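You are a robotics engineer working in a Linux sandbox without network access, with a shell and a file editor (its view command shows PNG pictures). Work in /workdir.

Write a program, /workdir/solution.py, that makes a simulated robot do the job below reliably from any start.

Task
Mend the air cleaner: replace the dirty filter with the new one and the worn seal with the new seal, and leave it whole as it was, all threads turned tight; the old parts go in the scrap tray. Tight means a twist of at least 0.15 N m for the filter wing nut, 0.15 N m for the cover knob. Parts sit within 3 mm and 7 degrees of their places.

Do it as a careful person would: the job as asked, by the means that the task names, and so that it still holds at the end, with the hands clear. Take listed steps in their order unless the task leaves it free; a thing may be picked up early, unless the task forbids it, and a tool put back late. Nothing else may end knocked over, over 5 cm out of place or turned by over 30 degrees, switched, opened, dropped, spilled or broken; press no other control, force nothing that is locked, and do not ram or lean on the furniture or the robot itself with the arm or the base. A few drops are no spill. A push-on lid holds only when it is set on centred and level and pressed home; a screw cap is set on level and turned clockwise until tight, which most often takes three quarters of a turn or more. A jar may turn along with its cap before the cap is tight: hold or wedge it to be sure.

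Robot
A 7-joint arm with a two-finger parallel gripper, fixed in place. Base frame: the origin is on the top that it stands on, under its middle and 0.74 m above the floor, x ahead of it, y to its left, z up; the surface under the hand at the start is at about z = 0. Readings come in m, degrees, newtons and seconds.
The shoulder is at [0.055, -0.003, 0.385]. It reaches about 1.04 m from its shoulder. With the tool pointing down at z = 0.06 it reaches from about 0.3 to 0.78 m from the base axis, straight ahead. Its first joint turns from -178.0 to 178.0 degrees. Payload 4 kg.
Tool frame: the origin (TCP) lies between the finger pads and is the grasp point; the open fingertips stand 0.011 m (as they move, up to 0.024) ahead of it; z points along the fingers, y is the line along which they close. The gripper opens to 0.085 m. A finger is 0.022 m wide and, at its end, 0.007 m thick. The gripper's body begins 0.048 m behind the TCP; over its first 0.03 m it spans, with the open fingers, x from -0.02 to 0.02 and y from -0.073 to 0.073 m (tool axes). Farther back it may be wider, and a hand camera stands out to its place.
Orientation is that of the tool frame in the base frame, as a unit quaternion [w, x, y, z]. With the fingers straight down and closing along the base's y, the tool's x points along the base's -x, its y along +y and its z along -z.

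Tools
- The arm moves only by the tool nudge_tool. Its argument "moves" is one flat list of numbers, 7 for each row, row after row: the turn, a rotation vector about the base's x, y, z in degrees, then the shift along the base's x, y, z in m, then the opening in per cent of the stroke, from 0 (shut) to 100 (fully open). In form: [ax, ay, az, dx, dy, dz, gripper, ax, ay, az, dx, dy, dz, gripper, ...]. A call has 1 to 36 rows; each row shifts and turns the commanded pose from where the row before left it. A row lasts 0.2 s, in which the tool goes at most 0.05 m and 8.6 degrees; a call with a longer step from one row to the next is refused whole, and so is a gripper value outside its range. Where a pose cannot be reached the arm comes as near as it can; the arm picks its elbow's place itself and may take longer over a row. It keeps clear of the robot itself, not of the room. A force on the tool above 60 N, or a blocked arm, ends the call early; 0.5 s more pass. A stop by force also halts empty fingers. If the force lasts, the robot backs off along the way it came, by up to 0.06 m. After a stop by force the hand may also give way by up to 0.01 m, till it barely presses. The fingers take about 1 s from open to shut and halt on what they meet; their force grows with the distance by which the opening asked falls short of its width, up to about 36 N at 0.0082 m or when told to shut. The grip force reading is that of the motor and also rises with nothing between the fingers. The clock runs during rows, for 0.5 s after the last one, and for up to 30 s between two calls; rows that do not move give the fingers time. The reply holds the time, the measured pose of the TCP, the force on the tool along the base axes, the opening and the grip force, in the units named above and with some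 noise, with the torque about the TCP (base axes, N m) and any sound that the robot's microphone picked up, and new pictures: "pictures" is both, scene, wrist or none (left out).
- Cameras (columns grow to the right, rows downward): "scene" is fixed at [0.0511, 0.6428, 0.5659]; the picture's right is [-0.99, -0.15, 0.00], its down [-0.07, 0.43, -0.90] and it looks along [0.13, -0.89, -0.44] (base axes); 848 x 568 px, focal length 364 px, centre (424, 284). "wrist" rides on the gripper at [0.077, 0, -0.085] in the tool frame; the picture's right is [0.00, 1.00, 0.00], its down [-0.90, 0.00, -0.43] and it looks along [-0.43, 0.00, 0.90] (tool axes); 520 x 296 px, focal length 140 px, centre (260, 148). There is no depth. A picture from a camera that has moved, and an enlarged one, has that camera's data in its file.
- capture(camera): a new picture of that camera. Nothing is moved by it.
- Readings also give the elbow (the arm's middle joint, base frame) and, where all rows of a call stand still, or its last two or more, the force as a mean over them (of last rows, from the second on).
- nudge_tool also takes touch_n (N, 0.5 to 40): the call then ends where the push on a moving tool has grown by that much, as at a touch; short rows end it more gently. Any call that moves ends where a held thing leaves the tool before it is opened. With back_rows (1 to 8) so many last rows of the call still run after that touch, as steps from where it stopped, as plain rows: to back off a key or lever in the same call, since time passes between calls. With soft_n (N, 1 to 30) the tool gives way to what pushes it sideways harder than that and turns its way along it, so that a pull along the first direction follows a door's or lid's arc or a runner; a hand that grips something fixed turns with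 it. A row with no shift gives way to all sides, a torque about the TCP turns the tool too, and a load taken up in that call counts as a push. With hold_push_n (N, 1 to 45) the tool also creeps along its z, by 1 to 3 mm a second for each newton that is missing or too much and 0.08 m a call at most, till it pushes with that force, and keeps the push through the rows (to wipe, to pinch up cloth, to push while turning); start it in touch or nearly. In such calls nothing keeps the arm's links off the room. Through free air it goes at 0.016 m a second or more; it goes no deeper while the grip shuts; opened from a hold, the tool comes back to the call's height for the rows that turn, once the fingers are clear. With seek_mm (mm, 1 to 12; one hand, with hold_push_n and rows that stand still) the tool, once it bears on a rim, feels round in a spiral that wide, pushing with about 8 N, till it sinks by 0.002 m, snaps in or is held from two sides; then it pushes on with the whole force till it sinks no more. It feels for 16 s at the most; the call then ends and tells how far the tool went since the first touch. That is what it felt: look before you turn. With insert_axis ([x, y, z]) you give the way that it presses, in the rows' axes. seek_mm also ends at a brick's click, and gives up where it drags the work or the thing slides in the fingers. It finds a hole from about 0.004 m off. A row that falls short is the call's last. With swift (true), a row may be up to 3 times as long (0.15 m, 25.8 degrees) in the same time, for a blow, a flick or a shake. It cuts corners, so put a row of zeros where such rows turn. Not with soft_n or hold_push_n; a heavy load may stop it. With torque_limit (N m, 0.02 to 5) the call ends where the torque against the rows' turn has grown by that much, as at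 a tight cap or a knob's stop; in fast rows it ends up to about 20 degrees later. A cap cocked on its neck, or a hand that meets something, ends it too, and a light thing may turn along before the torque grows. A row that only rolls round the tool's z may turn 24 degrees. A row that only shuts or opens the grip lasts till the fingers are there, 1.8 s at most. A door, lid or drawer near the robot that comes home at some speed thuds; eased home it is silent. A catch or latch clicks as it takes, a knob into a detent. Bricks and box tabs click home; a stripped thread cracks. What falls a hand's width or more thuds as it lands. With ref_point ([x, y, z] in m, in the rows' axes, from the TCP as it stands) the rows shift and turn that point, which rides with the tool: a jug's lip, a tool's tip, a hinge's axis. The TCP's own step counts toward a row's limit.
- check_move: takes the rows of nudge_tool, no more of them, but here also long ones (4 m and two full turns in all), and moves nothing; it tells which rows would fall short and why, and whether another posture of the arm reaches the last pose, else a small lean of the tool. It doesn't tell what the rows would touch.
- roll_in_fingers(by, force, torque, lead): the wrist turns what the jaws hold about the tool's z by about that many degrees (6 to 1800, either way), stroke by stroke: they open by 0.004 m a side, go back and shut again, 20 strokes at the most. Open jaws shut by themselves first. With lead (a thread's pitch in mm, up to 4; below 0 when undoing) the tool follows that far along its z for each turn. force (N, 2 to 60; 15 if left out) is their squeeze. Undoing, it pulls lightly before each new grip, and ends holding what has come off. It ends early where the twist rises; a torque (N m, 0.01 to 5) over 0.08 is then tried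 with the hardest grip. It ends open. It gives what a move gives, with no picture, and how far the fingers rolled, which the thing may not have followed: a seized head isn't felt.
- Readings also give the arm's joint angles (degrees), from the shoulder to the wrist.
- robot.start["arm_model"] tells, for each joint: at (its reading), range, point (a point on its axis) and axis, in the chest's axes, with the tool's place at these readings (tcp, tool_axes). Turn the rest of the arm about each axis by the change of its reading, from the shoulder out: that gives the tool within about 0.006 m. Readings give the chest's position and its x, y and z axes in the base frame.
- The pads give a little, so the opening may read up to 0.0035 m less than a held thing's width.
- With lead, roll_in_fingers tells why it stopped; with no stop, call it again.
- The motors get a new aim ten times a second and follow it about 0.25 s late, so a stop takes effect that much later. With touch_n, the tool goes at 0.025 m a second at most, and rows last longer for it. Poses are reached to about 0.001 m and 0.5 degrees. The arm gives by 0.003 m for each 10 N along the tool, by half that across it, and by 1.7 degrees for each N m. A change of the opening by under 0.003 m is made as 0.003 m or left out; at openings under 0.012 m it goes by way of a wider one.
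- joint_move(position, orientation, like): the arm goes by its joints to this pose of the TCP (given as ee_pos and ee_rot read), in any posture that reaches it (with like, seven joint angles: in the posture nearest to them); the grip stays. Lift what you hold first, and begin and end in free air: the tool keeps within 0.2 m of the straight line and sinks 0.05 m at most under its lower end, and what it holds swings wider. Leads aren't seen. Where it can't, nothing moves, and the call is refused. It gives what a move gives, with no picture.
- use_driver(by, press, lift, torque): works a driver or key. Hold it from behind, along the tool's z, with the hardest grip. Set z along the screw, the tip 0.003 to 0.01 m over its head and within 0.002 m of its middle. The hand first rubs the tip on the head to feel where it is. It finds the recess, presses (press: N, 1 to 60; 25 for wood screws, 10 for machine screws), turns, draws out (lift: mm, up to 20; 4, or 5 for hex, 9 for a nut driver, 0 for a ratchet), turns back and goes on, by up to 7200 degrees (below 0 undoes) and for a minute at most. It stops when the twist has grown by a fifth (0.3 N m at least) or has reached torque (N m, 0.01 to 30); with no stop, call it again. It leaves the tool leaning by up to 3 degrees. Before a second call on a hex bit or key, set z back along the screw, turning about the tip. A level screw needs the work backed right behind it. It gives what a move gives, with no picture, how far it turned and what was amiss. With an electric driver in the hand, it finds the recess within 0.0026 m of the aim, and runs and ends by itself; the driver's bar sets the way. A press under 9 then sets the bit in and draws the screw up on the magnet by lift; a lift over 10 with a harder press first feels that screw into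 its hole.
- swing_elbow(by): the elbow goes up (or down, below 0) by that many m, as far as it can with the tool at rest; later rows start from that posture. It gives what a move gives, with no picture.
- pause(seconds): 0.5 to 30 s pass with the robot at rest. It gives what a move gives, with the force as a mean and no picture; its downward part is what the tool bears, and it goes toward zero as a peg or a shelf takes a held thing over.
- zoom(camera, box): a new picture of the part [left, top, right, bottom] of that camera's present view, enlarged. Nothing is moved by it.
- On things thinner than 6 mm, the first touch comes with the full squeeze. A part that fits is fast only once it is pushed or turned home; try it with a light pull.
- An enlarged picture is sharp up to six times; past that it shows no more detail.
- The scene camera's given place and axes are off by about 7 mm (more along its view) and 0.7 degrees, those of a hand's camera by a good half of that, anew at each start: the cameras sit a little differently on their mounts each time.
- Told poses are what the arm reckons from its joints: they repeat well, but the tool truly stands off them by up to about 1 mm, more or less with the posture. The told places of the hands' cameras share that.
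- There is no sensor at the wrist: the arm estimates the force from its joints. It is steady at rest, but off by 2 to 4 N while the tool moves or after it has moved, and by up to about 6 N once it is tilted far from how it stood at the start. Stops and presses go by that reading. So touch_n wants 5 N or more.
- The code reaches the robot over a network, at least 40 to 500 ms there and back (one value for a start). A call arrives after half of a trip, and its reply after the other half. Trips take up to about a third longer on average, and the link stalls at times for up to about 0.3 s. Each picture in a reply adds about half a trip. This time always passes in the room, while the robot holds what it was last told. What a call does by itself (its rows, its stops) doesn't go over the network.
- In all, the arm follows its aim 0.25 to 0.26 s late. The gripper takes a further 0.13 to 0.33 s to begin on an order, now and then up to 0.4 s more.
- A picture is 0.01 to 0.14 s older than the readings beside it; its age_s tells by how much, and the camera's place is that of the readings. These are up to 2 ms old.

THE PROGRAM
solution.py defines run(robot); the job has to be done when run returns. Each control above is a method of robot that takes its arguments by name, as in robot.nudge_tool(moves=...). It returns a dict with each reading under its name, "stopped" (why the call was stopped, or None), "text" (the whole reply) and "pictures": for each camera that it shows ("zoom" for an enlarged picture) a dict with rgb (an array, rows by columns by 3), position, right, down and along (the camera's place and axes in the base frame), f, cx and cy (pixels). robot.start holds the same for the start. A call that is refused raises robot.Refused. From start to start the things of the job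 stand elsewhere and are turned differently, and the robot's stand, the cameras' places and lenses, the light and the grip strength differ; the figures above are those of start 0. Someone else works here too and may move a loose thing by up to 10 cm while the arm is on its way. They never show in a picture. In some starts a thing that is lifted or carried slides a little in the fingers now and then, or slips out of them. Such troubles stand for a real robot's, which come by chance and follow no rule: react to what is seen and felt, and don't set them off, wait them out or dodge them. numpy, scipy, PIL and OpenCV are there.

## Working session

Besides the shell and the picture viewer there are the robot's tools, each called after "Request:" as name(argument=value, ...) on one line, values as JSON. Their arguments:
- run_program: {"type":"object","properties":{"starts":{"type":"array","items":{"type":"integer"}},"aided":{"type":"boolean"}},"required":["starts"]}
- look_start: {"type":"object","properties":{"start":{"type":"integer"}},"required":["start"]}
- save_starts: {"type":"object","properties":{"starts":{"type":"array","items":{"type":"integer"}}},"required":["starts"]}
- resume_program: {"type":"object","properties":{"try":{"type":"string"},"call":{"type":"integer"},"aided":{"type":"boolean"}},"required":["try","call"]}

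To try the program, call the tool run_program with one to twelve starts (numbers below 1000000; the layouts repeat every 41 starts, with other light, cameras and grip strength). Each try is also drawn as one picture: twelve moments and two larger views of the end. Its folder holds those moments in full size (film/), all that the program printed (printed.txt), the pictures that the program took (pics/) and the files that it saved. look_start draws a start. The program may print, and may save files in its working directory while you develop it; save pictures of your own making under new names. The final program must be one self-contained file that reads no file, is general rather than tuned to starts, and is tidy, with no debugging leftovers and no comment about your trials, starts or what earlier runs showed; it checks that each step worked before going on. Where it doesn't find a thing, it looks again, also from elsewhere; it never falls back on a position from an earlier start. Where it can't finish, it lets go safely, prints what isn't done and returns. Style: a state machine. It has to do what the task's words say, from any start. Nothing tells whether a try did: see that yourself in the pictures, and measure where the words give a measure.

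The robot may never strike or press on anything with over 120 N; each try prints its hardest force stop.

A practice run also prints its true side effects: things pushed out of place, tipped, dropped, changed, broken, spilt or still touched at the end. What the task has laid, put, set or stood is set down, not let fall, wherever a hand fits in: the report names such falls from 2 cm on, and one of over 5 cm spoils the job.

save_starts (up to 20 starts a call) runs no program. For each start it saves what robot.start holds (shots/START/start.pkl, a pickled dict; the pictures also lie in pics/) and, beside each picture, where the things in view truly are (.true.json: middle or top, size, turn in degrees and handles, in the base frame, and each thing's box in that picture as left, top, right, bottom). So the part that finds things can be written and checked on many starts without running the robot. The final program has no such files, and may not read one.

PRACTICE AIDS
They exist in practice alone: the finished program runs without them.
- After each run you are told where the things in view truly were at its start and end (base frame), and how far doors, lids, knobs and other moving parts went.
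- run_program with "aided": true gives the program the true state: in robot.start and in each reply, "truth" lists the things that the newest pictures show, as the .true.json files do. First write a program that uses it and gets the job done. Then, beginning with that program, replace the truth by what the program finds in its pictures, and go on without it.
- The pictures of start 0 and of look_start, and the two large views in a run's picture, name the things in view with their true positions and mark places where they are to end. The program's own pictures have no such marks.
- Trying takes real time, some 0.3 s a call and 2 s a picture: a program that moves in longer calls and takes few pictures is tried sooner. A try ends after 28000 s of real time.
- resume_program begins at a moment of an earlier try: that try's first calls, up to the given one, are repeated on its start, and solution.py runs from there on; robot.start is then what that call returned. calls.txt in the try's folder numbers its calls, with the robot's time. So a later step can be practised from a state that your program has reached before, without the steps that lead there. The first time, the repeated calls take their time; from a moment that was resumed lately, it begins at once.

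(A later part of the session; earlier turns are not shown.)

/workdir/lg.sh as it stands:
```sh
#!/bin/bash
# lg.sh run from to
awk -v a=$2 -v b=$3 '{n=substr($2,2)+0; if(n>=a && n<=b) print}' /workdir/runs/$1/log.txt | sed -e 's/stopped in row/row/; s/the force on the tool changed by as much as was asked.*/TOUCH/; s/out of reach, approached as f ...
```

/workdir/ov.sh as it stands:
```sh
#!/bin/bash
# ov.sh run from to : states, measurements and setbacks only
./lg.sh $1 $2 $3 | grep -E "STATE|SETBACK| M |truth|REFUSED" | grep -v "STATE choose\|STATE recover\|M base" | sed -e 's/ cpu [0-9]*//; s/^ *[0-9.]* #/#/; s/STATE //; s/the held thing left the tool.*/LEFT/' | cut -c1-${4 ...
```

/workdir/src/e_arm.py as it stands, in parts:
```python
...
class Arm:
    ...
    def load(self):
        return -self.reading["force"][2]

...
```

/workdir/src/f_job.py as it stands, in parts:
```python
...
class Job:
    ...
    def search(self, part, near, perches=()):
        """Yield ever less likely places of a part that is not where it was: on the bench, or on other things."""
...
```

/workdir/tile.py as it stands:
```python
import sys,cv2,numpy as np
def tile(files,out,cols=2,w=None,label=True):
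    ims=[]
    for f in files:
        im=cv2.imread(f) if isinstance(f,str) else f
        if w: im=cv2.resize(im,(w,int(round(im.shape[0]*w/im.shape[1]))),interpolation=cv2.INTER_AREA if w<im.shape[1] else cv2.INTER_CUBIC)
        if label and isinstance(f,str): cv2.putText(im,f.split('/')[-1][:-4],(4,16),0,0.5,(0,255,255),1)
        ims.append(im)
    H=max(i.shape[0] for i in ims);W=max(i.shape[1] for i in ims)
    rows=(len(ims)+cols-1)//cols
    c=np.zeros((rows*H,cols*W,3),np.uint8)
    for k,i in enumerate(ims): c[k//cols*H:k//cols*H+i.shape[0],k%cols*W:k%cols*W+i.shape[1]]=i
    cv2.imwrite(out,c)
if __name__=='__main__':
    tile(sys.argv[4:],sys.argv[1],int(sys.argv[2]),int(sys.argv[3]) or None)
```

```bash
cd /workdir; ./ov.sh 063_start251 0 400 135 | grep -v "M twist" | head -90; python - <<'E'
import pickle,glob
for f in sorted(glob.glob("/workdir/runs/063_start251/stand_*.pkl"),key=lambda f:int(f.split("_")[-2])):
    d=pickle.load(open(f,"rb"))
    if d["part"]=="base": print(f.split("_")[-2],d["truth"]["centre"],d["truth"].get("yaw"))
E
```

```text
#0 survey knob
#6 M spot cover [544.2 -295.1] 0.66 [531.8 -338.4] 0.38 [538.0 -251.8] 0.26 TRUE [0.544, -0.29, 0.079]
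#18 M spot cover [544.2 -288.9] 0.94 [544.2 -245.6] 0.60 [507.1 -307.5] 0.54 TRUE [0.544, -0.29, 0.079]
#22 M cover [541.8 -290.3 30.0] d[-2.4 -1.3] yaw 30 sure 0.14 TRUE [2.2 0.3 0.0] tilt 0
#33 M seat [ 0.0767 -0.0017 -0.0898] [544.0 -289.9 0.0]
#33 M plate 141 TRUE 141.0
#33 M spot new seal [445.4 -429.0] 0.97 [1072.1 157.5] 0.17 [905.4 -132.9] 0.13 TRUE [0.444, -0.429, 0.005]
#33 M spot new filter [586.1 -560.6] 0.95 [568.0 -596.9] 0.19 [470.1 436.2] 0.18 TRUE [0.585, -0.565, 0.024]
#33 M tray [358.0 -122.0 0.0] yaw 135 score 0.98
#33 look_ahead knob
#37 unscrew knob
#43 M cover [544.1 -289.6 30.0] d[0.1 0.3] yaw 0 sure 0.89 TRUE [-0.1 -0.4 0.0] tilt 0
#43 M knob [544.0 -289.7 128.0] d[-0.1 -0.1] yaw -17 sure 0.84 TRUE [-0.0 -0.3 -0.5] tilt 0
#43 M knob [544.0 -289.6 134.5] d[-0.1 -0.0] yaw -17 sure 0.49 TRUE [0.0 -0.4 -7.0] tilt 0
#99 lift_off knob
#103 SETBACK lift_off Setback the fingers have lost their hold
#104 truth [0.544, -0.29, 0.145] 0 [0.134, 0.157] stud [ 0.5441 -0.29 0. ]
#105 find knob
#109 M knob [544.4 -289.8 128.0] d[0.3 0.2] yaw 20 sure 0.34 TRUE [-0.4 -0.2 5.5] tilt 0
#109 M knob [543.8 -289.8 134.5] d[-0.3 0.3] yaw -25 sure 0.97 TRUE [0.2 -0.2 -1.0] tilt 0
#109 look_ahead knob
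#113 unscrew knob
#118 M cover [543.6 -289.8 30.0] d[-0.4 0.2] yaw 0 sure 0.92 TRUE [0.4 -0.2 0.0] tilt 0
#118 M knob [544.4 -289.6 128.0] d[0.7 0.2] yaw 21 sure 0.37 TRUE [-0.4 -0.4 5.5] tilt 0
#118 M knob [543.7 -289.7 134.5] d[0.0 0.1] yaw -25 sure 0.97 TRUE [0.3 -0.3 -1.0] tilt 0
#125 lift_off knob
#127 set_down knob
#132 M held knob d[-0.0 -0.0 4.0] pitch 0.0 sure 0.00 TRUE [-3.3 -0.2 -6.0] tilt 0
#132 SETBACK set_down Setback the knob does not sit in the fingers
#133 truth [0.358, -0.337, 0.058] 0 [0.046, 0.07] stud [ 0.5437 -0.2897 0. ]
#134 lay_aside knob
#137 SETBACK lay_aside Setback the fingers have lost their hold
#138 truth [0.403, -0.382, 0.017] 155 [0.0, 0.035] stud [ 0.5437 -0.2897 0. ]
#140 find knob
#144 M spot knob [402.8 -376.8] 1.67 [460.3 -324.3] 0.69 [597.8 -99.3] 0.60 TRUE [0.403, -0.382, 0.017]
#148 M fallen knob mid [402.6 -377.6 11.5] tilt 180 sure 0.98 levels [0.0] TRUE [0.4 -4.4 5.5] tilt 155
#148 rescue knob
#158 lay_aside knob
#171 find knob
#176 M spot knob [332.5 -465.0] 1.88 [460.0 -332.5] 0.64 [377.5 -240.0] 0.40 TRUE [0.33, -0.464, 0.013]
#179 M fallen knob mid [330.7 -465.0 14.8] tilt 67 sure 0.60 levels [0.0] TRUE [-0.7 1.0 -1.8] tilt 68
#184 M fallen knob mid [330.5 -463.8 15.6] tilt 90 sure 0.56 levels [0.0] TRUE [-0.5 -0.2 -2.6] tilt 68
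#184 rescue knob
#194 lay_aside knob
#207 find knob
#211 M spot knob [330.0 -465.0] 1.68 [455.0 -330.0] 0.54 [397.5 -227.5] 0.39 TRUE [0.329, -0.467, 0.012]
#214 M fallen knob mid [328.8 -466.8 11.5] tilt 0 sure 0.87 levels [0.0] TRUE [0.2 -0.2 0.5] tilt 0
#214 look_ahead cover
#217 lift_off cover
#221 M cover [541.4 -293.4 30.0] d[-2.3 -3.6] yaw 0 sure 0.99 TRUE [-0.4 0.4 0.0] tilt 0
#221 M cover [541.4 -293.4 30.0] d[-0.0 0.0] yaw 0 sure 0.99 TRUE [-0.4 0.4 0.0] tilt 0
#228 set_down cover
#233 M held cover d[0.0 -0.1 0.1] pitch 0.0 sure 0.97 TRUE [-0.3 -0.7 1.4] tilt 0
#238 check cover
#239 M cover [220.2 -291.0 0.0] d[0.2 -1.0] yaw 1 sure 0.98 TRUE [-0.2 -0.0 0.0] tilt 0
#239 look_ahead wing nut
#243 unscrew wing nut
#249 M wing nut [541.5 -293.0 88.0] d[-0.2 0.2] yaw -16 sure 0.77 TRUE [0.5 0.0 -0.5] tilt 0
#249 M wing nut [541.6 -293.1 95.0] d[-0.1 0.1] yaw -16 sure 0.72 TRUE [0.4 0.1 -7.5] tilt 0
#303 lift_off wing nut
#305 set_down wing nut
#310 M held wing nut d[0.0 -0.1 0.7] pitch 0.0 sure 0.88 TRUE [-0.5 0.0 0.7] tilt 0
#315 check wing nut
#316 M wing nut [359.9 -350.1 0.0] d[-0.1 -0.1] yaw -71 sure 0.76 TRUE [0.1 0.1 0.5] tilt 0
#316 look_ahead dirty filter
#320 M tray [360.0 -120.0 0.0] yaw 135 score 1.00
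#320 lift_off dirty filter
#325 M dirty filter [541.4 -293.4 40.0] d[-0.1 0.3] yaw 1 sure 0.93 TRUE [-0.4 0.4 0.0] tilt 0
#333 set_down dirty filter
#339 M held dirty filter d[0.0 -0.0 0.2] pitch -0.0 sure 0.93 TRUE [-0.2 -0.0 0.7] tilt 0
#344 check dirty filter
#345 M dirty filter [377.7 -165.9 4.0] d[0.1 0.1] yaw 5 sure 0.97 TRUE [-0.7 -0.1 -0.0] tilt 0
#349 M tray [362.0 -122.0 0.0] yaw 135 score 0.99
#349 look_ahead worn seal
#352 M tray [360.0 -120.0 0.0] yaw 135 score 1.00
#352 lift_off worn seal
#357 M worn seal [541.9 -293.2 30.0] d[-0.0 0.2] yaw 2 sure 0.62 TRUE [-0.9 0.2 0.0] tilt 0
#357 M worn seal [542.6 -293.9 45.0] d[0.8 -0.5] yaw 7 sure 0.11 TRUE [-1.6 0.9 -15.0] tilt 0
#367 set_down worn seal
#374 M held worn seal d[-0.0 -0.1 2.6] pitch 0.0 sure 0.53 TRUE [-1.8 -0.3 4.7] tilt 3
#379 check worn seal
#380 M worn seal [342.2 -101.6 4.0] d[0.3 0.4] yaw 5 sure 0.78 TRUE [-0.2 -0.4 -0.0] tilt 0
#385 M tray [362.0 -118.0 0.0] yaw 135 score 0.99
#385 look_ahead new seal
#390 pick_up new seal
#396 M new seal [444.5 -428.9 0.0] d[-0.9 0.1] yaw -6 sure 0.78 TRUE [-0.5 -0.1 0.0] tilt 0
249 [0.542, -0.293, 0.069] -16.0
325 [0.541, -0.293, 0.069] -16.0
357 [0.541, -0.293, 0.069] -16.0
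390 [0.541, -0.292, 0.069] -16.0
415 [0.541, -0.292, 0.069] -16.0
443 [0.541, -0.292, 0.069] -16.0
446 [0.541, -0.292, 0.069] -16.0
483 [0.541, -0.293, 0.069] -16.0
486 [0.541, -0.293, 0.069] -16.0
584 [0.541, -0.293, 0.069] -16.0
586 [0.541, -0.293, 0.069] -16.0
619 [0.541, -0.293, 0.069] -16.0
648 [0.541, -0.293, 0.069] -16.0
```

```bash
cd /workdir; python - <<'E'
import pickle,glob
for f in sorted(glob.glob("/workdir/runs/063_start251/stand_*.pkl"),key=lambda f:int(f.split("_")[-2])):
    d=pickle.load(open(f,"rb"))
    if d["part"] in("cover",): print(f.split("_")[-2],d["truth"]["centre"],d["truth"].get("yaw"))
E
./lg.sh 063_start251 128 216 | grep -v "STATE choose" | cut -c1-150
```

```text
22 [0.544, -0.29, 0.079] -39.0
43 [0.544, -0.29, 0.079] -39.0
118 [0.544, -0.29, 0.079] -39.0
221 [0.541, -0.293, 0.079] -18.0
221 [0.541, -0.293, 0.079] -18.0
239 [0.22, -0.291, 0.049] -48.0
592 [0.22, -0.291, 0.049] -48.0
625 [0.25, -0.265, 0.049] -48.0
654 [0.25, -0.266, 0.049] -49.0
676 [0.54, -0.293, 0.079] -26.0
676 [0.54, -0.293, 0.079] -26.0
687 [0.54, -0.293, 0.079] -26.0
687 [0.54, -0.293, 0.079] -26.0
689 [0.54, -0.293, 0.079] -26.0
796 [0.54, -0.293, 0.079] -26.0
 282.8 #128 P [360.0 -340.0 31.7] rel 0 lean 0 cost 0.06
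 284.7 #129 n 3 [543.9 -289.5 201.6] yaw 59.2 lean -0.1 F [0.1, -0.6, -1.1] T -0.28 w 29.1 ff 40 j -39 33 63 66 
 289.6 #130 n 20 [359.8 -339.9 82.2] yaw -48.7 lean -0.0 F [0.6, -1.1, -1.1] T -0.09 w 29.1 ff 40 j -8 12 28 -10 
 291.0 #131 n 3 [359.9 -339.7 72.2] yaw -48.6 lean -0.1 F [0.5, -0.9, -0.7] T 0.05 w 29.1 ff 39 j -7 12 26 -10 
 291.0 #132 M held knob d[-0.0 -0.0 4.0] pitch 0.0 sure 0.00 TRUE [-3.3 -0.2 -6.0] tilt 0
 291.0 #132 SETBACK set_down Setback the knob does not sit in the fingers
 291.0 #133 truth [0.358, -0.337, 0.058] 0 [0.046, 0.07] stud [ 0.5437 -0.2897 0. ]
 291.0 #133 STATE recover knob cpu 7
 298.6 #134 n 28 {'tn': 8} [360.2 -339.7 197.1] yaw -48.7 lean -0.1 F [-0.3, 0.4, -0.8] T -0.13 w 29.1 ff 40 j -12 9 44 -8 
 298.6 #134 STATE lay_aside knob cpu 7
 298.6 #135 P [360.0 -340.0 31.7] rel 0 lean 0 cost 0.00
 301.7 #136 n 15 [360.2 -339.5 150.5] yaw -48.7 lean -0.1 F [-1.0, 0.7, 0.2] T -0.08 w 0.0 ff 23 j -10 10 37 -9 row 6: the held thing left the tool; t
 301.7 #136 text time: 301.7 | ee_pos: [0.3602, -0.3395, 0.1505] | ee_rot: [-0.004, 0.911, -0.412, 0.001] | force: [-1.0, 0.7, 0.2] | torque: [0.02, -
 303.5 #137 . pause 0 {'seconds': 1} [360.1 -339.5 150.5] yaw -48.7 lean -0.1 F [-1.0, 0.6, 0.2] T -0.08 w 0.0 ff 31 j -10 10 37 -9 
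 303.5 #137 SETBACK lay_aside Setback the fingers have lost their hold
 303.5 #138 truth [0.403, -0.382, 0.017] 155 [0.0, 0.035] stud [ 0.5437 -0.2897 0. ]
 303.5 #138 STATE recover knob cpu 8
 306.1 #139 n 1 [360.1 -339.5 150.4] yaw -48.7 lean -0.1 F [-1.1, 0.7, 0.2] T -0.08 w 60.0 ff 0 j -10 10 37 -9 
 307.7 #140 n 4 [360.0 -339.7 184.3] yaw -48.7 lean -0.1 F [-1.4, -0.4, -0.4] T -0.09 w 60.0 ff 0 j -11 9 42 -8 
 307.7 #140 STATE find knob cpu 8
 307.7 #141 P [314.8 -290.5 320.0] rel 0 lean 0 cost 0.00
 310.0 #142 n 5 [360.2 -339.9 276.1] yaw -48.7 lean -0.0 F [0.3, -0.3, -0.2] T -0.05 w 60.0 ff 0 j -12 6 56 -5 
 311.9 #143 n 5 [314.5 -290.1 319.9] yaw -48.7 lean 0.3 F [1.2, -0.6, -0.3] T -0.09 w 60.0 ff 0 j -13 4 59 -4 
 311.9 #144 M spot knob [402.8 -376.8] 1.67 [460.3 -324.3] 0.69 [597.8 -99.3] 0.60 TRUE [0.403, -0.382, 0.017]
 311.9 #145 P [356.6 -328.6 184.0] rel 0 lean 0 cost 0.00
 314.5 #146 n 4 [356.7 -328.6 281.2] yaw -47.6 lean 0.0 F [0.2, 0.0, -1.2] T -0.03 w 60.0 ff 0 j -14 7 56 -6 
 316.4 #147 n 5 [356.3 -328.5 183.5] yaw -47.6 lean 0.1 F [-0.1, 0.3, 0.4] T -0.02 w 60.0 ff 0 j -11 9 41 -8 
 316.4 #148 M fallen knob mid [402.6 -377.6 11.5] tilt 180 sure 0.98 levels [0.0] TRUE [0.4 -4.4 5.5] tilt 155
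 316.4 #148 STATE rescue knob cpu 9
 319.8 #149 n 1 [356.6 -328.5 183.9] yaw -47.6 lean 0.1 F [0.0, 0.4, 0.5] T -0.03 w 52.0 ff 0 j -11 9 41 -8 
 319.8 #150 P [405.9 -381.2 27.5] rel 0 lean -20 cost 0.28
 322.1 #151 n 3 [356.5 -328.7 186.1] yaw -47.6 lean 0.1 F [0.1, 0.4, 0.7] T -0.05 w 52.0 ff 0 j -11 9 41 -8 
 324.0 #152 n 5 [405.8 -381.1 188.3] yaw -47.8 lean -19.9 F [0.6, -0.7, -0.3] T -0.08 w 52.0 ff 0 j -7 5 81 -3 
 325.5 #153 n 3 [405.6 -381.3 188.3] yaw -47.8 lean -19.8 F [0.6, -0.6, -0.4] T -0.09 w 52.0 ff 0 j -7 5 81 -3 
 329.1 #154 n 14 [406.1 -381.5 70.2] yaw -47.8 lean -20.0 F [0.4, 0.0, 0.0] T -0.12 w 52.0 ff 0 j -6 5 69 -3 
 330.6 #155 n 3 [406.0 -381.8 60.5] yaw -47.8 lean -20.0 F [0.7, -0.8, -0.1] T -0.04 w 52.0 ff 0 j -6 5 69 -3 
 333.4 #156 n 9 {'tn': 6} [406.1 -381.4 27.0] yaw -47.8 lean -20.0 F [-0.3, 0.0, 0.3] T -0.04 w 52.0 ff 0 j -5 5 66 -3 
 335.3 #157 n 1 [406.3 -381.4 27.8] yaw -47.8 lean -19.8 F [-0.2, -0.1, 0.6] T -0.06 w 30.1 ff 40 j -5 5 66 -3 
 338.5 #158 n 12 {'tn': 10} [405.9 -381.6 57.6] yaw -47.8 lean -19.8 F [1.2, -0.6, -1.7] T -0.08 w 30.1 ff 40 j -5 5 68 -3 
 338.5 #158 STATE lay_aside knob cpu 10
 338.5 #159 P [330.3 -460.5 27.2] rel 15 lean 55 cost 1.46
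 342.3 #160 n 4 [405.6 -381.0 78.6] yaw -47.8 lean -19.8 F [0.9, -1.1, -0.5] T -0.12 w 30.1 ff 39 j -5 5 70 -3 
 347.6 #161 n 22 [329.9 -460.1 79.1] yaw -44.2 lean 54.6 F [-0.8, 1.1, 0.1] T -0.45 w 30.1 ff 40 j -12 21 -64 20 
 349.0 #162 n 3 [330.3 -460.5 77.7] yaw -44.2 lean 54.7 F [-1.0, 0.3, 0.3] T -0.35 w 30.1 ff 40 j -12 21 -64 20 
 350.7 #163 n 4 [330.1 -460.8 61.9] yaw -44.2 lean 54.7 F [-0.9, 1.3, 0.0] T -0.38 w 30.1 ff 40 j -11 21 -65 20 
 356.0 #164 n 26 {'tn': 6} [330.3 -460.6 26.6] yaw -44.3 lean 54.9 F [-1.7, 1.6, 0.9] T -0.45 w 30.1 ff 40 j -10 22 -68 21 row 22: TOUCH
 357.7 #165 n 8 {'tn': 6} [330.3 -460.4 26.5] yaw -44.2 lean 55.2 F [-1.6, 1.8, 1.1] T -0.46 w 30.1 ff 40 j -10 23 -68 21 row 4: TOUCH
 359.1 #166 n 1 [330.3 -460.4 26.5] yaw -44.2 lean 55.2 F [-1.3, 1.7, 0.3] T -0.46 w 50.4 ff 0 j -10 23 -68 21 
 361.2 #167 n 6 [307.2 -438.0 49.7] yaw -44.2 lean 55.2 F [-1.1, 1.3, 0.1] T -0.42 w 50.4 ff 0 j -9 25 -72 22 
 363.8 #168 n 9 [306.3 -437.7 186.2] yaw -44.3 lean 55.1 F [-1.6, 0.9, -0.5] T -0.53 w 50.4 ff 0 j -12 24 -56 13 
 367.4 #169 n 9 [281.0 -392.1 419.8] yaw -44.5 lean 9.7 F [-0.5, -0.8, -0.1] T -0.07 w 49.9 ff 0 j -46 13 68 4 
 369.0 #170 . swing 0 {'by': 0.3} [281.2 -392.0 419.8] yaw -44.5 lean 9.8 F [-0.5, -0.5, -0.2] T -0.06 w 49.9 ff 0 j -33 7 68 9 oor 
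 371.4 #171 . joint 0 {'position': [0.28110000000000007, -0.3918999999999999, 0.41999999999999993], 'orientation': [0.08757371040081334, 0.85039986534
 371.4 #171 STATE find knob cpu 12
 371.4 #172 P [304.4 -413.6 320.0] rel 0 lean 0 cost 0.00
 373.7 #173 n 5 [304.3 -413.9 393.0] yaw -59.0 lean 0.2 F [-0.4, 0.0, 0.0] T 0.0 w 50.4 ff 0 j 0 0 77 0 
 375.3 #174 n 4 [304.1 -413.5 318.6] yaw -59.0 lean 0.2 F [0.6, 0.0, 0.7] T 0.0 w 49.9 ff 0 j 0 0 65 0 
 376.8 #175 n 3 [304.2 -413.6 320.2] yaw -59.6 lean 0.3 F [0.2, 0.0, 0.7] T -0.03 w 50.4 ff 0 j 0 0 65 0 
 376.8 #176 M spot knob [332.5 -465.0] 1.88 [460.0 -332.5] 0.64 [377.5 -240.0] 0.40 TRUE [0.33, -0.464, 0.013]
 376.8 #177 P [297.3 -408.3 186.1] rel 0 lean 0 cost 0.01
 381.8 #178 n 16 [297.2 -408.4 186.0] yaw -59.6 lean 0.3 F [-0.5, 1.5, 0.9] T 0.09 w 49.9 ff 0 j 0 0 43 0 
 381.8 #179 M fallen knob mid [330.7 -465.0 14.8] tilt 67 sure 0.60 levels [0.0] TRUE [-0.7 1.0 -1.8] tilt 68
 381.8 #180 P [328.6 -354.7 188.8] rel -37 lean 30 cost 0.04
 388.2 #181 n 12 [328.6 -354.3 189.2] yaw -89.7 lean 30.1 F [-0.7, 1.7, 0.1] T -0.32 w 50.4 ff 0 j 41 9 4 -61 
 389.7 #182 n 3 [328.4 -354.1 188.8] yaw -89.7 lean 30.0 F [-0.7, 1.9, 0.0] T -0.32 w 50.4 ff 0 j 41 9 3 -61 
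 393.1 #183 . swing 0 {'by': 0.3} [328.6 -355.0 189.0] yaw -89.8 lean 30.2 F [-0.1, 1.5, -0.5] T -0.36 w 49.9 ff 0 j 22 72 12 -122 oor 
 393.1 #184 M fallen knob mid [330.5 -463.8 15.6] tilt 90 sure 0.56 levels [0.0] TRUE [-0.5 -0.2 -2.6] tilt 68
 393.1 #184 STATE rescue knob cpu 16
 397.3 #185 n 1 [328.4 -354.8 188.9] yaw -89.7 lean 30.0 F [-0.2, 1.4, -0.5] T -0.36 w 53.1 ff 0 j 22 72 12 -122 
 397.3 #186 P [333.1 -467.8 25.7] rel 10 lean 0 cost 0.44
 401.3 #187 n 13 [332.9 -467.9 265.7] yaw -49.9 lean 0.1 F [-0.2, -0.6, -0.8] T -0.07 w 53.1 ff 0 j -41 29 68 -11 
 402.9 #188 n 4 [333.4 -467.5 185.2] yaw -49.9 lean 0.1 F [0.5, -0.2, 0.1] T 0.04 w 53.1 ff 0 j -38 33 58 -15 
 404.8 #189 . swing 0 {'by': 0.3} [333.0 -467.8 185.5] yaw -50.1 lean 0.2 F [0.2, -0.3, 0.4] T 0.02 w 53.1 ff 0 j -16 14 53 0 oor 
 408.4 #190 n 14 [333.1 -467.7 68.8] yaw -49.9 lean 0.2 F [-0.7, -0.4, -0.1] T 0.02 w 53.1 ff 0 j -12 16 39 -2 
 409.9 #191 n 3 [333.1 -467.5 58.3] yaw -49.9 lean 0.1 F [-0.7, 0.5, 1.3] T -0.03 w 53.1 ff 0 j -12 16 38 -2 
 412.6 #192 n 9 {'tn': 6} [332.8 -467.5 25.4] yaw -49.9 lean 0.2 F [0.4, 0.4, 0.7] T -0.07 w 53.1 ff 0 j -11 16 35 -2 
 414.4 #193 n 1 [332.8 -467.7 25.9] yaw -49.6 lean 0.1 F [0.1, 0.4, 0.7] T -0.1 w 29.1 ff 40 j -11 16 35 -2 
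 417.6 #194 n 12 {'tn': 10} [333.0 -467.8 55.5] yaw -49.6 lean 0.1 F [-1.0, -0.9, -0.4] T -0.17 w 29.1 ff 40 j -11 16 38 -1 
 417.6 #194 STATE lay_aside knob cpu 16
 417.6 #195 P [328.3 -463.5 23.4] rel -15 lean 55 cost 0.04
 420.6 #196 n 4 [332.9 -467.8 79.5] yaw -49.6 lean 0.1 F [-1.0, -0.1, -1.1] T -0.15 w 29.1 ff 39 j -12 15 40 -1 
 425.6 #197 n 21 [328.2 -463.3 75.2] yaw -75.2 lean 55.1 F [-1.3, 0.9, -0.6] T -0.16 w 29.1 ff 40 j 28 -14 -59 -38 
 427.1 #198 n 3 [328.4 -463.1 73.5] yaw -75.3 lean 54.9 F [-1.3, 0.8, -0.6] T -0.21 w 29.1 ff 40 j 28 -14 -59 -38 
 428.7 #199 n 4 [328.1 -462.9 58.4] yaw -75.3 lean 54.9 F [-1.0, 0.6, 0.0] T -0.04 w 29.1 ff 40 j 27 -15 -60 -39 
 433.8 #200 n 26 {'tn': 6} [328.3 -463.5 24.2] yaw -75.5 lean 55.0 F [-1.0, 1.5, 1.1] T -0.12 w 29.1 ff 40 j 26 -18 -62 -39 row 21: TOUCH
 435.6 #201 n 9 {'tn': 6} [328.3 -463.2 24.3] yaw -75.4 lean 55.1 F [-1.3, 1.7, 0.2] T -0.02 w 29.1 ff 40 j 26 -18 -62 -39 row 4: TOUCH
 437.2 #202 n 1 [328.1 -463.4 24.1] yaw -74.8 lean 55.1 F [-1.1, 1.3, 0.0] T -0.07 w 49.6 ff 0 j 26 -17 -62 -40 
 439.3 #203 n 6 [320.1 -431.7 47.4] yaw -74.8 lean 55.1 F [-1.4, 0.7, -0.7] T -0.25 w 49.6 ff 0 j 25 -18 -66 -40 
 441.9 #204 n 9 [320.3 -430.9 186.1] yaw -74.8 lean 55.1 F [-0.5, 0.1, -0.9] T -0.29 w 49.6 ff 0 j 33 -11 -51 -32 
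 445.1 #205 n 9 [291.5 -385.6 420.4] yaw -75.0 lean 10.0 F [-0.4, 0.7, -1.1] T -0.13 w 49.6 ff 0 j 39 -8 67 -8 
 446.3 #206 . swing 0 {'by': 0.3} [291.6 -385.9 419.8] yaw -75.0 lean 10.0 F [-0.5, 0.6, -1.1] T -0.12 w 49.6 ff 0 j 39 -8 67 -8 oor 
 449.2 #207 . joint 0 {'position': [0.29219999999999996, -0.38539999999999996, 0.41999999999999993], 'orientation': [0.08541475065880269, 0.8574334812
 449.2 #207 STATE find knob cpu 17
 449.2 #208 P [295.3 -413.0 320.0] rel 0 lean 0 cost 0.00
 451.5 #209 n 5 [295.7 -412.7 396.0] yaw -60.1 lean -0.1 F [-0.4, -0.4, -0.3] T -0.15 w 49.6 ff 0 j 0 0 78 0 
 453.1 #210 n 4 [295.6 -413.6 320.2] yaw -60.1 lean -0.1 F [0.5, 0.4, 0.0] T 0.03 w 49.6 ff 0 j 1 0 65 0 
 453.1 #211 M spot knob [330.0 -465.0] 1.68 [455.0 -330.0] 0.54 [397.5 -227.5] 0.39 TRUE [0.329, -0.467, 0.012]
 453.1 #212 P [295.1 -408.2 186.3] rel 0 lean 0 cost 0.02
 458.2 #213 n 16 [295.0 -408.5 186.2] yaw -60.1 lean -0.1 F [-0.2, 0.6, 0.9] T 0.12 w 49.6 ff 0 j 0 0 44 0 
 458.2 #214 M fallen knob mid [328.8 -466.8 11.5] tilt 0 sure 0.87 levels [0.0] TRUE [0.2 -0.2 0.5] tilt 0
 458.2 #214 STATE look_ahead cover cpu 19
 458.2 #215 P [253.0 -232.0 186.3] rel -71 lean 0 cost 0.16
 463.7 #216 n 11 [253.0 -232.5 186.6] yaw -120.9 lean -0.0 F [-0.2, -0.5, -0.2] T 0.09 w 49.6 ff 0 j 18 -14 28 -55 
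```

```bash
cd /workdir; ./lg.sh 063_start251 92 128 | grep -v "STATE choose" | cut -c1-150
```

```text
 210.4 #92 n 1 [543.7 -290.0 165.3] yaw 59.0 lean 0.1 F [-0.2, 0.2, -0.8] T -0.01 w 49.6 ff 0 j -38 36 59 64 
 214.0 #93 n 13 [544.8 -289.8 165.2] yaw -121.0 lean 0.1 F [-0.2, 0.5, 0.3] T 0.02 w 49.6 ff 0 j 31 -29 57 -69 
 215.7 #94 n 1 [544.2 -289.6 164.8] yaw -121.0 lean 0.1 F [1.3, 2.5, -0.4] T -0.01 w 29.6 ff 40 j 31 -28 57 -69 
 220.0 #95 n 16 [544.0 -289.9 165.3] yaw 59.0 lean 0.0 F [2.7, 0.9, -8.3] T -0.09 w 29.6 ff 39 j -27 25 56 71 
 222.0 #96 n 1 [544.0 -289.9 165.3] yaw 58.9 lean 0.0 F [0.8, 0.9, -1.0] T -0.06 w 49.6 ff 0 j -27 25 56 71 
 225.7 #97 n 13 [544.1 -289.8 164.9] yaw -121.3 lean 0.2 F [-0.3, -0.3, 0.1] T -0.17 w 49.6 ff 0 j 29 -27 56 -70 
 227.6 #98 n 1 [544.2 -289.3 165.8] yaw -121.1 lean 0.2 F [-0.2, -0.4, 0.5] T -0.13 w 29.6 ff 40 j 29 -26 56 -70 
 231.8 #99 n 16 [544.3 -290.4 169.1] yaw 59.0 lean 0.3 F [-0.3, 0.0, -0.7] T -0.09 w 29.6 ff 40 j -36 33 59 66 
 231.8 #99 STATE lift_off knob cpu 5
 235.7 #100 n 15 {'tn': 8} [544.1 -290.1 194.2] yaw 59.0 lean 0.3 F [0.2, -0.1, -0.6] T -0.05 w 29.6 ff 40 j -37 32 62 67 
 238.8 #102 n 3 {'tn': 10} [544.3 -290.4 196.5] yaw 59.0 lean 0.3 F [0.2, -0.2, -1.0] T -0.06 w 0.0 ff 31 j -37 32 62 67 FORCED DROP: the held thing l
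 238.8 #102 text time: 238.8 | ee_pos: [0.5443, -0.2904, 0.1965] | ee_rot: [-0.001, 0.87, 0.492, 0.002] | force: [0.2, -0.2, -1.0] | mean force: [0.2,
 240.6 #103 . pause 0 {'seconds': 1} [544.3 -290.4 196.5] yaw 59.0 lean 0.3 F [0.2, -0.1, -1.0] T -0.06 w 0.0 ff 32 j -37 32 62 67 
 240.6 #103 SETBACK lift_off Setback the fingers have lost their hold
 240.6 #104 truth [0.544, -0.29, 0.145] 0 [0.134, 0.157] stud [ 0.5441 -0.29 0. ]
 240.6 #104 STATE recover knob cpu 5
 243.2 #105 n 1 [544.3 -290.3 196.4] yaw 59.0 lean 0.3 F [0.2, -0.1, -1.1] T -0.05 w 60.0 ff 0 j -37 32 62 67 
 243.2 #105 STATE find knob cpu 5
 243.2 #106 P [486.0 -257.2 184.0] rel 0 lean 0 cost 0.00
 247.4 #107 n 14 [485.8 -257.0 185.5] yaw -30.9 lean -0.1 F [1.0, 1.9, -0.1] T -0.09 w 60.0 ff 0 j -14 12 47 -9 
 248.9 #108 n 3 [485.6 -257.1 184.3] yaw -30.9 lean -0.1 F [1.0, 1.6, -0.1] T -0.06 w 60.0 ff 0 j -14 12 47 -9 
 248.9 #109 M knob [544.4 -289.8 128.0] d[0.3 0.2] yaw 20 sure 0.34 TRUE [-0.4 -0.2 5.5] tilt 0
 248.9 #109 M knob [543.8 -289.8 134.5] d[-0.3 0.3] yaw -25 sure 0.97 TRUE [0.2 -0.2 -1.0] tilt 0
 248.9 #109 STATE look_ahead knob cpu 6
 248.9 #110 P [314.6 -291.1 184.0] rel 0 lean 0 cost 0.00
 252.5 #111 n 7 [314.2 -291.0 185.0] yaw -48.7 lean -0.1 F [0.2, 0.2, -0.4] T -0.1 w 60.0 ff 0 j -9 8 35 -7 
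 253.9 #112 n 3 [314.9 -291.0 184.2] yaw -48.7 lean -0.2 F [0.3, 0.2, -0.6] T -0.09 w 60.0 ff 0 j -9 8 35 -7 
 253.9 #113 STATE unscrew knob cpu 6
 255.9 #114 n 1 [314.9 -291.0 184.2] yaw -48.7 lean -0.2 F [0.2, 0.2, -0.6] T -0.09 w 49.9 ff 0 j -9 8 35 -7 
 255.9 #115 P [486.0 -257.2 186.1] rel 0 lean 0 cost 0.00
 257.8 #116 n 3 [314.9 -290.9 186.5] yaw -48.7 lean -0.2 F [-0.2, 0.5, -0.3] T -0.1 w 49.9 ff 0 j -9 8 36 -7 
 260.2 #117 n 7 [485.9 -257.1 186.3] yaw -30.9 lean -0.1 F [-0.3, -0.2, -0.8] T -0.11 w 49.9 ff 0 j -14 12 48 -9 
 260.2 #118 M cover [543.6 -289.8 30.0] d[-0.4 0.2] yaw 0 sure 0.92 TRUE [0.4 -0.2 0.0] tilt 0
 260.2 #118 M knob [544.4 -289.6 128.0] d[0.7 0.2] yaw 21 sure 0.37 TRUE [-0.4 -0.4 5.5] tilt 0
 260.2 #118 M knob [543.7 -289.7 134.5] d[0.0 0.1] yaw -25 sure 0.97 TRUE [0.3 -0.3 -1.0] tilt 0
 262.6 #119 n 3 [486.3 -257.1 187.4] yaw -31.0 lean -0.0 F [-0.4, -0.1, -1.0] T -0.11 w 49.9 ff 0 j -14 12 48 -9 
 266.3 #120 n 14 [544.2 -289.5 193.0] yaw -114.7 lean -0.4 F [-1.1, 0.3, 0.1] T -0.11 w 49.9 ff 0 j 8 -7 56 -78 
 267.8 #121 n 3 [544.0 -289.6 190.1] yaw -114.7 lean -0.4 F [-0.7, -0.3, 0.3] T -0.06 w 49.9 ff 0 j 7 -7 55 -78 
 269.2 #122 n 3 [543.5 -289.5 184.7] yaw -114.7 lean -0.4 F [-0.7, -0.1, 1.0] T 0.03 w 49.9 ff 0 j 7 -7 55 -78 
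 271.4 #123 n 7 {'tn': 6} [542.9 -289.7 159.4] yaw -114.6 lean -0.4 F [0.3, -0.5, -0.4] T -0.03 w 49.9 ff 0 j 7 -7 52 -77 
 273.1 #124 n 1 [543.8 -289.8 159.8] yaw -114.8 lean -0.3 F [1.3, -1.3, -0.9] T -0.11 w 29.6 ff 40 j 7 -7 52 -77 
 277.3 #125 n 16 [543.7 -289.6 164.1] yaw 59.3 lean -0.1 F [-0.3, 0.1, -0.7] T -0.14 w 29.1 ff 40 j -38 36 59 65 
 277.3 #125 STATE lift_off knob cpu 6
 281.2 #126 n 15 {'tn': 8} [543.9 -289.5 189.7] yaw 59.2 lean -0.1 F [-0.1, -1.7, -1.1] T -0.22 w 29.1 ff 40 j -38 34 62 66 
 282.8 #127 n 4 {'tn': 10} [543.5 -288.9 196.8] yaw 59.2 lean -0.1 F [0.4, -1.0, -1.4] T -0.3 w 29.1 ff 40 j -39 34 63 66 
 282.8 #127 STATE set_down knob cpu 6
 282.8 #128 P [360.0 -340.0 31.7] rel 0 lean 0 cost 0.06
```

```bash
cd /workdir; ./lg.sh 063_start251 215 222 | cut -c1-150; ls runs/063_start251/film runs/063_start251/pics | head -60 | tr '\n' ' '; ls runs/063_start251/*.jpg | head -30 | tr '\n' ' '
```

```text
 458.2 #215 P [253.0 -232.0 186.3] rel -71 lean 0 cost 0.16
 463.7 #216 n 11 [253.0 -232.5 186.6] yaw -120.9 lean -0.0 F [-0.2, -0.5, -0.2] T 0.09 w 49.6 ff 0 j 18 -14 28 -55 
 463.7 #217 STATE lift_off cover cpu 19
 465.7 #218 n 1 [252.9 -232.5 186.6] yaw -120.8 lean -0.0 F [-0.4, 0.0, 0.2] T 0.1 w 60.5 ff 0 j 18 -14 28 -55 
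 465.7 #219 P [485.6 -256.9 184.0] rel 0 lean 0 cost 0.00
 470.0 #220 n 15 [485.7 -257.2 184.4] yaw -30.9 lean -0.1 F [-0.5, -0.8, -0.7] T -0.1 w 60.5 ff 0 j -7 6 47 -5 
 470.0 #221 M cover [541.4 -293.4 30.0] d[-2.3 -3.6] yaw 0 sure 0.99 TRUE [-0.4 0.4 0.0] tilt 0
 470.0 #221 M cover [541.4 -293.4 30.0] d[-0.0 0.0] yaw 0 sure 0.99 TRUE [-0.4 0.4 0.0] tilt 0
 470.0 #222 P [541.4 -293.4 138.8] rel 0 lean 0 cost 0.00
runs/063_start251/film: 00_0s.png 01_46s.png 02_111s.png 03_185s.png 04_283s.png 05_419s.png 06_646s.png 07_799s.png 08_920s.png 09_1134s.png 10_1385s.png 11_1647s.png  runs/063_start251/pics: 000_scene.json 000_scene.png 000_wrist.json 000_wrist.png 006_wrist.json 006_wrist.png 007_scene.json 007_scene.png 010_wrist.json 010_wrist.png 015_wrist.json 015_wrist.png 019_wrist.json 019_wrist.png 022_wrist.json 022_wrist.png 027_zoom.json 027_zoom.png 029_zoom.json 029_zoom.png 033_zoom.json 033_zoom.png 038_zoom.json 038_zoom.png 041_zoom.json 041_zoom.png 046_wrist.json 046_wrist.png 053_zoom.json 053_zoom.png 133_scene.json 133_scene.png 138_zoom.json 138_zoom.png 143_wrist.json 143_wrist.png 148_zoom.json 148_zoom.png 164_zoom.json 164_zoom.png 165_scene.json 165_scene.png 170_scene.json 170_scene.png 176_zoom.json runs/063_start251/m0022_0.jpg runs/063_start251/m0043_1.jpg runs/063_start251/m0043_2.jpg runs/063_start251/m0043_3.jpg runs/063_start251/m0109_4.jpg runs/063_start251/m0109_5.jpg runs/063_start251/m0118_6.jpg runs/063_start251/m0118_7.jpg runs/063_start251/m0118_8.jpg runs/063_start251/m0132_9.jpg runs/063_start251/m0148_0.jpg runs/063_start251/m0179_1.jpg runs/063_start251/m0184_2.jpg runs/063_start251/m0214_3.jpg runs/063_start251/m0221_4.jpg runs/063_start251/m0221_5.jpg runs/063_start251/m0233_6.jpg runs/063_start251/m0239_7.jpg runs/063_start251/m0249_0.jpg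 runs/063_start251/m0249_8.jpg runs/063_start251/m0249_9.jpg runs/063_start251/m0310_1.jpg runs/063_start251/m0316_2.jpg runs/063_start251/m0325_3.jpg runs/063_start251/m0325_4.jpg runs/063_start251/m0339_5.jpg runs/063_start251/m0345_6.jpg runs/063_start251/m0357_7.jpg runs/063_start251/m0357_8.jpg runs/063_start251/m0357_9.jpg 
```

```bash
cd /workdir; R=runs/063_start251; ls $R/pics/*.png | sed -n 12,30p | tr '\n' ' '; python tile.py view/a.jpg 3 520 $R/pics/148_zoom.png $R/pics/165_scene.png $R/pics/170_scene.png $R/pics/176_zoom.png $R/film/04_283s.png $R/film/05_419s.png $R/s0144.jpg $R/s0176.jpg $R/s0211.jpg
```

```text
runs/063_start251/pics/038_zoom.png runs/063_start251/pics/041_zoom.png runs/063_start251/pics/046_wrist.png runs/063_start251/pics/053_zoom.png runs/063_start251/pics/133_scene.png runs/063_start251/pics/138_zoom.png runs/063_start251/pics/143_wrist.png runs/063_start251/pics/148_zoom.png runs/063_start251/pics/164_zoom.png runs/063_start251/pics/165_scene.png runs/063_start251/pics/170_scene.png runs/063_start251/pics/176_zoom.png runs/063_start251/pics/180_zoom.png runs/063_start251/pics/212_zoom.png runs/063_start251/pics/215_zoom.png runs/063_start251/pics/220_zoom.png runs/063_start251/pics/250_zoom.png runs/063_start251/pics/253_zoom.png runs/063_start251/pics/256_wrist.png 
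```

View /workdir/view/a.jpg

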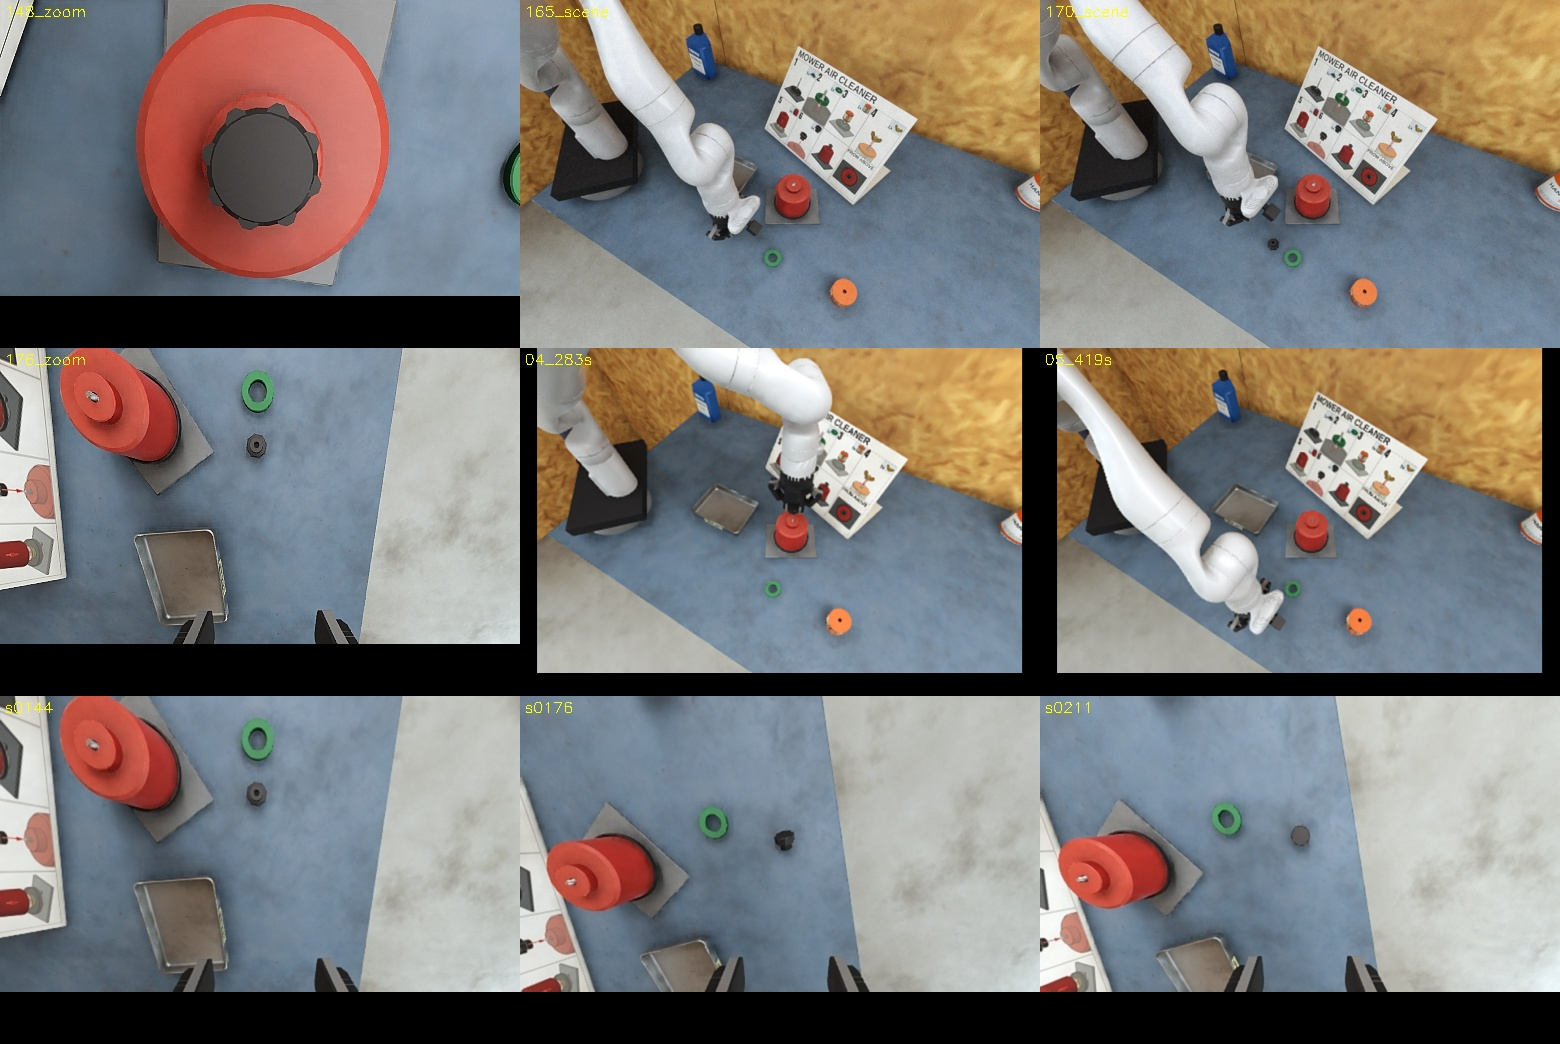

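```bash
cd /workdir; python - <<'E'
import pickle,glob,os,re
for run in sorted({os.path.dirname(f) for f in glob.glob("runs/*/stand_*.pkl")}):
    m=re.search(r"M plate \d+ TRUE (\S+)",open(run+"/log.txt").read())
    h=[]
    for f in sorted(glob.glob(run+"/stand_*.pkl"),key=lambda f:int(f.split("_")[-2])):
        d=pickle.load(open(f,"rb"))
        if d["part"]=="base" and d["truth"] and m:
            y=round((d["truth"].get("yaw",0)-float(m[1])+90)%180-90)
            if not h or h[-1][1]!=y: h.append((int(f.split("_")[-2]),y))
    if any(abs(y)>1 for _,y in h): print(run[5:],h)
E
grep -l "STATE unscrew" runs/*/log.txt | while read f; do c=$(grep -c "STATE unscrew" $f); [ $c -gt 2 ] && echo $f $c; done
```

```text
048_start203 [(152, 0), (231, 15)]
054_start230 [(152, 0), (703, -2)]
063_start251 [(249, 23)]
runs/040_start8/log.txt 3
runs/045_start4/log.txt 3
runs/046_start86/log.txt 3
runs/046_start87/log.txt 3
runs/048_start203/log.txt 3
runs/063_start248/log.txt 3
runs/063_start250/log.txt 3
runs/063_start251/log.txt 3
runs/063_start254/log.txt 3
runs/063_start256/log.txt 3
```

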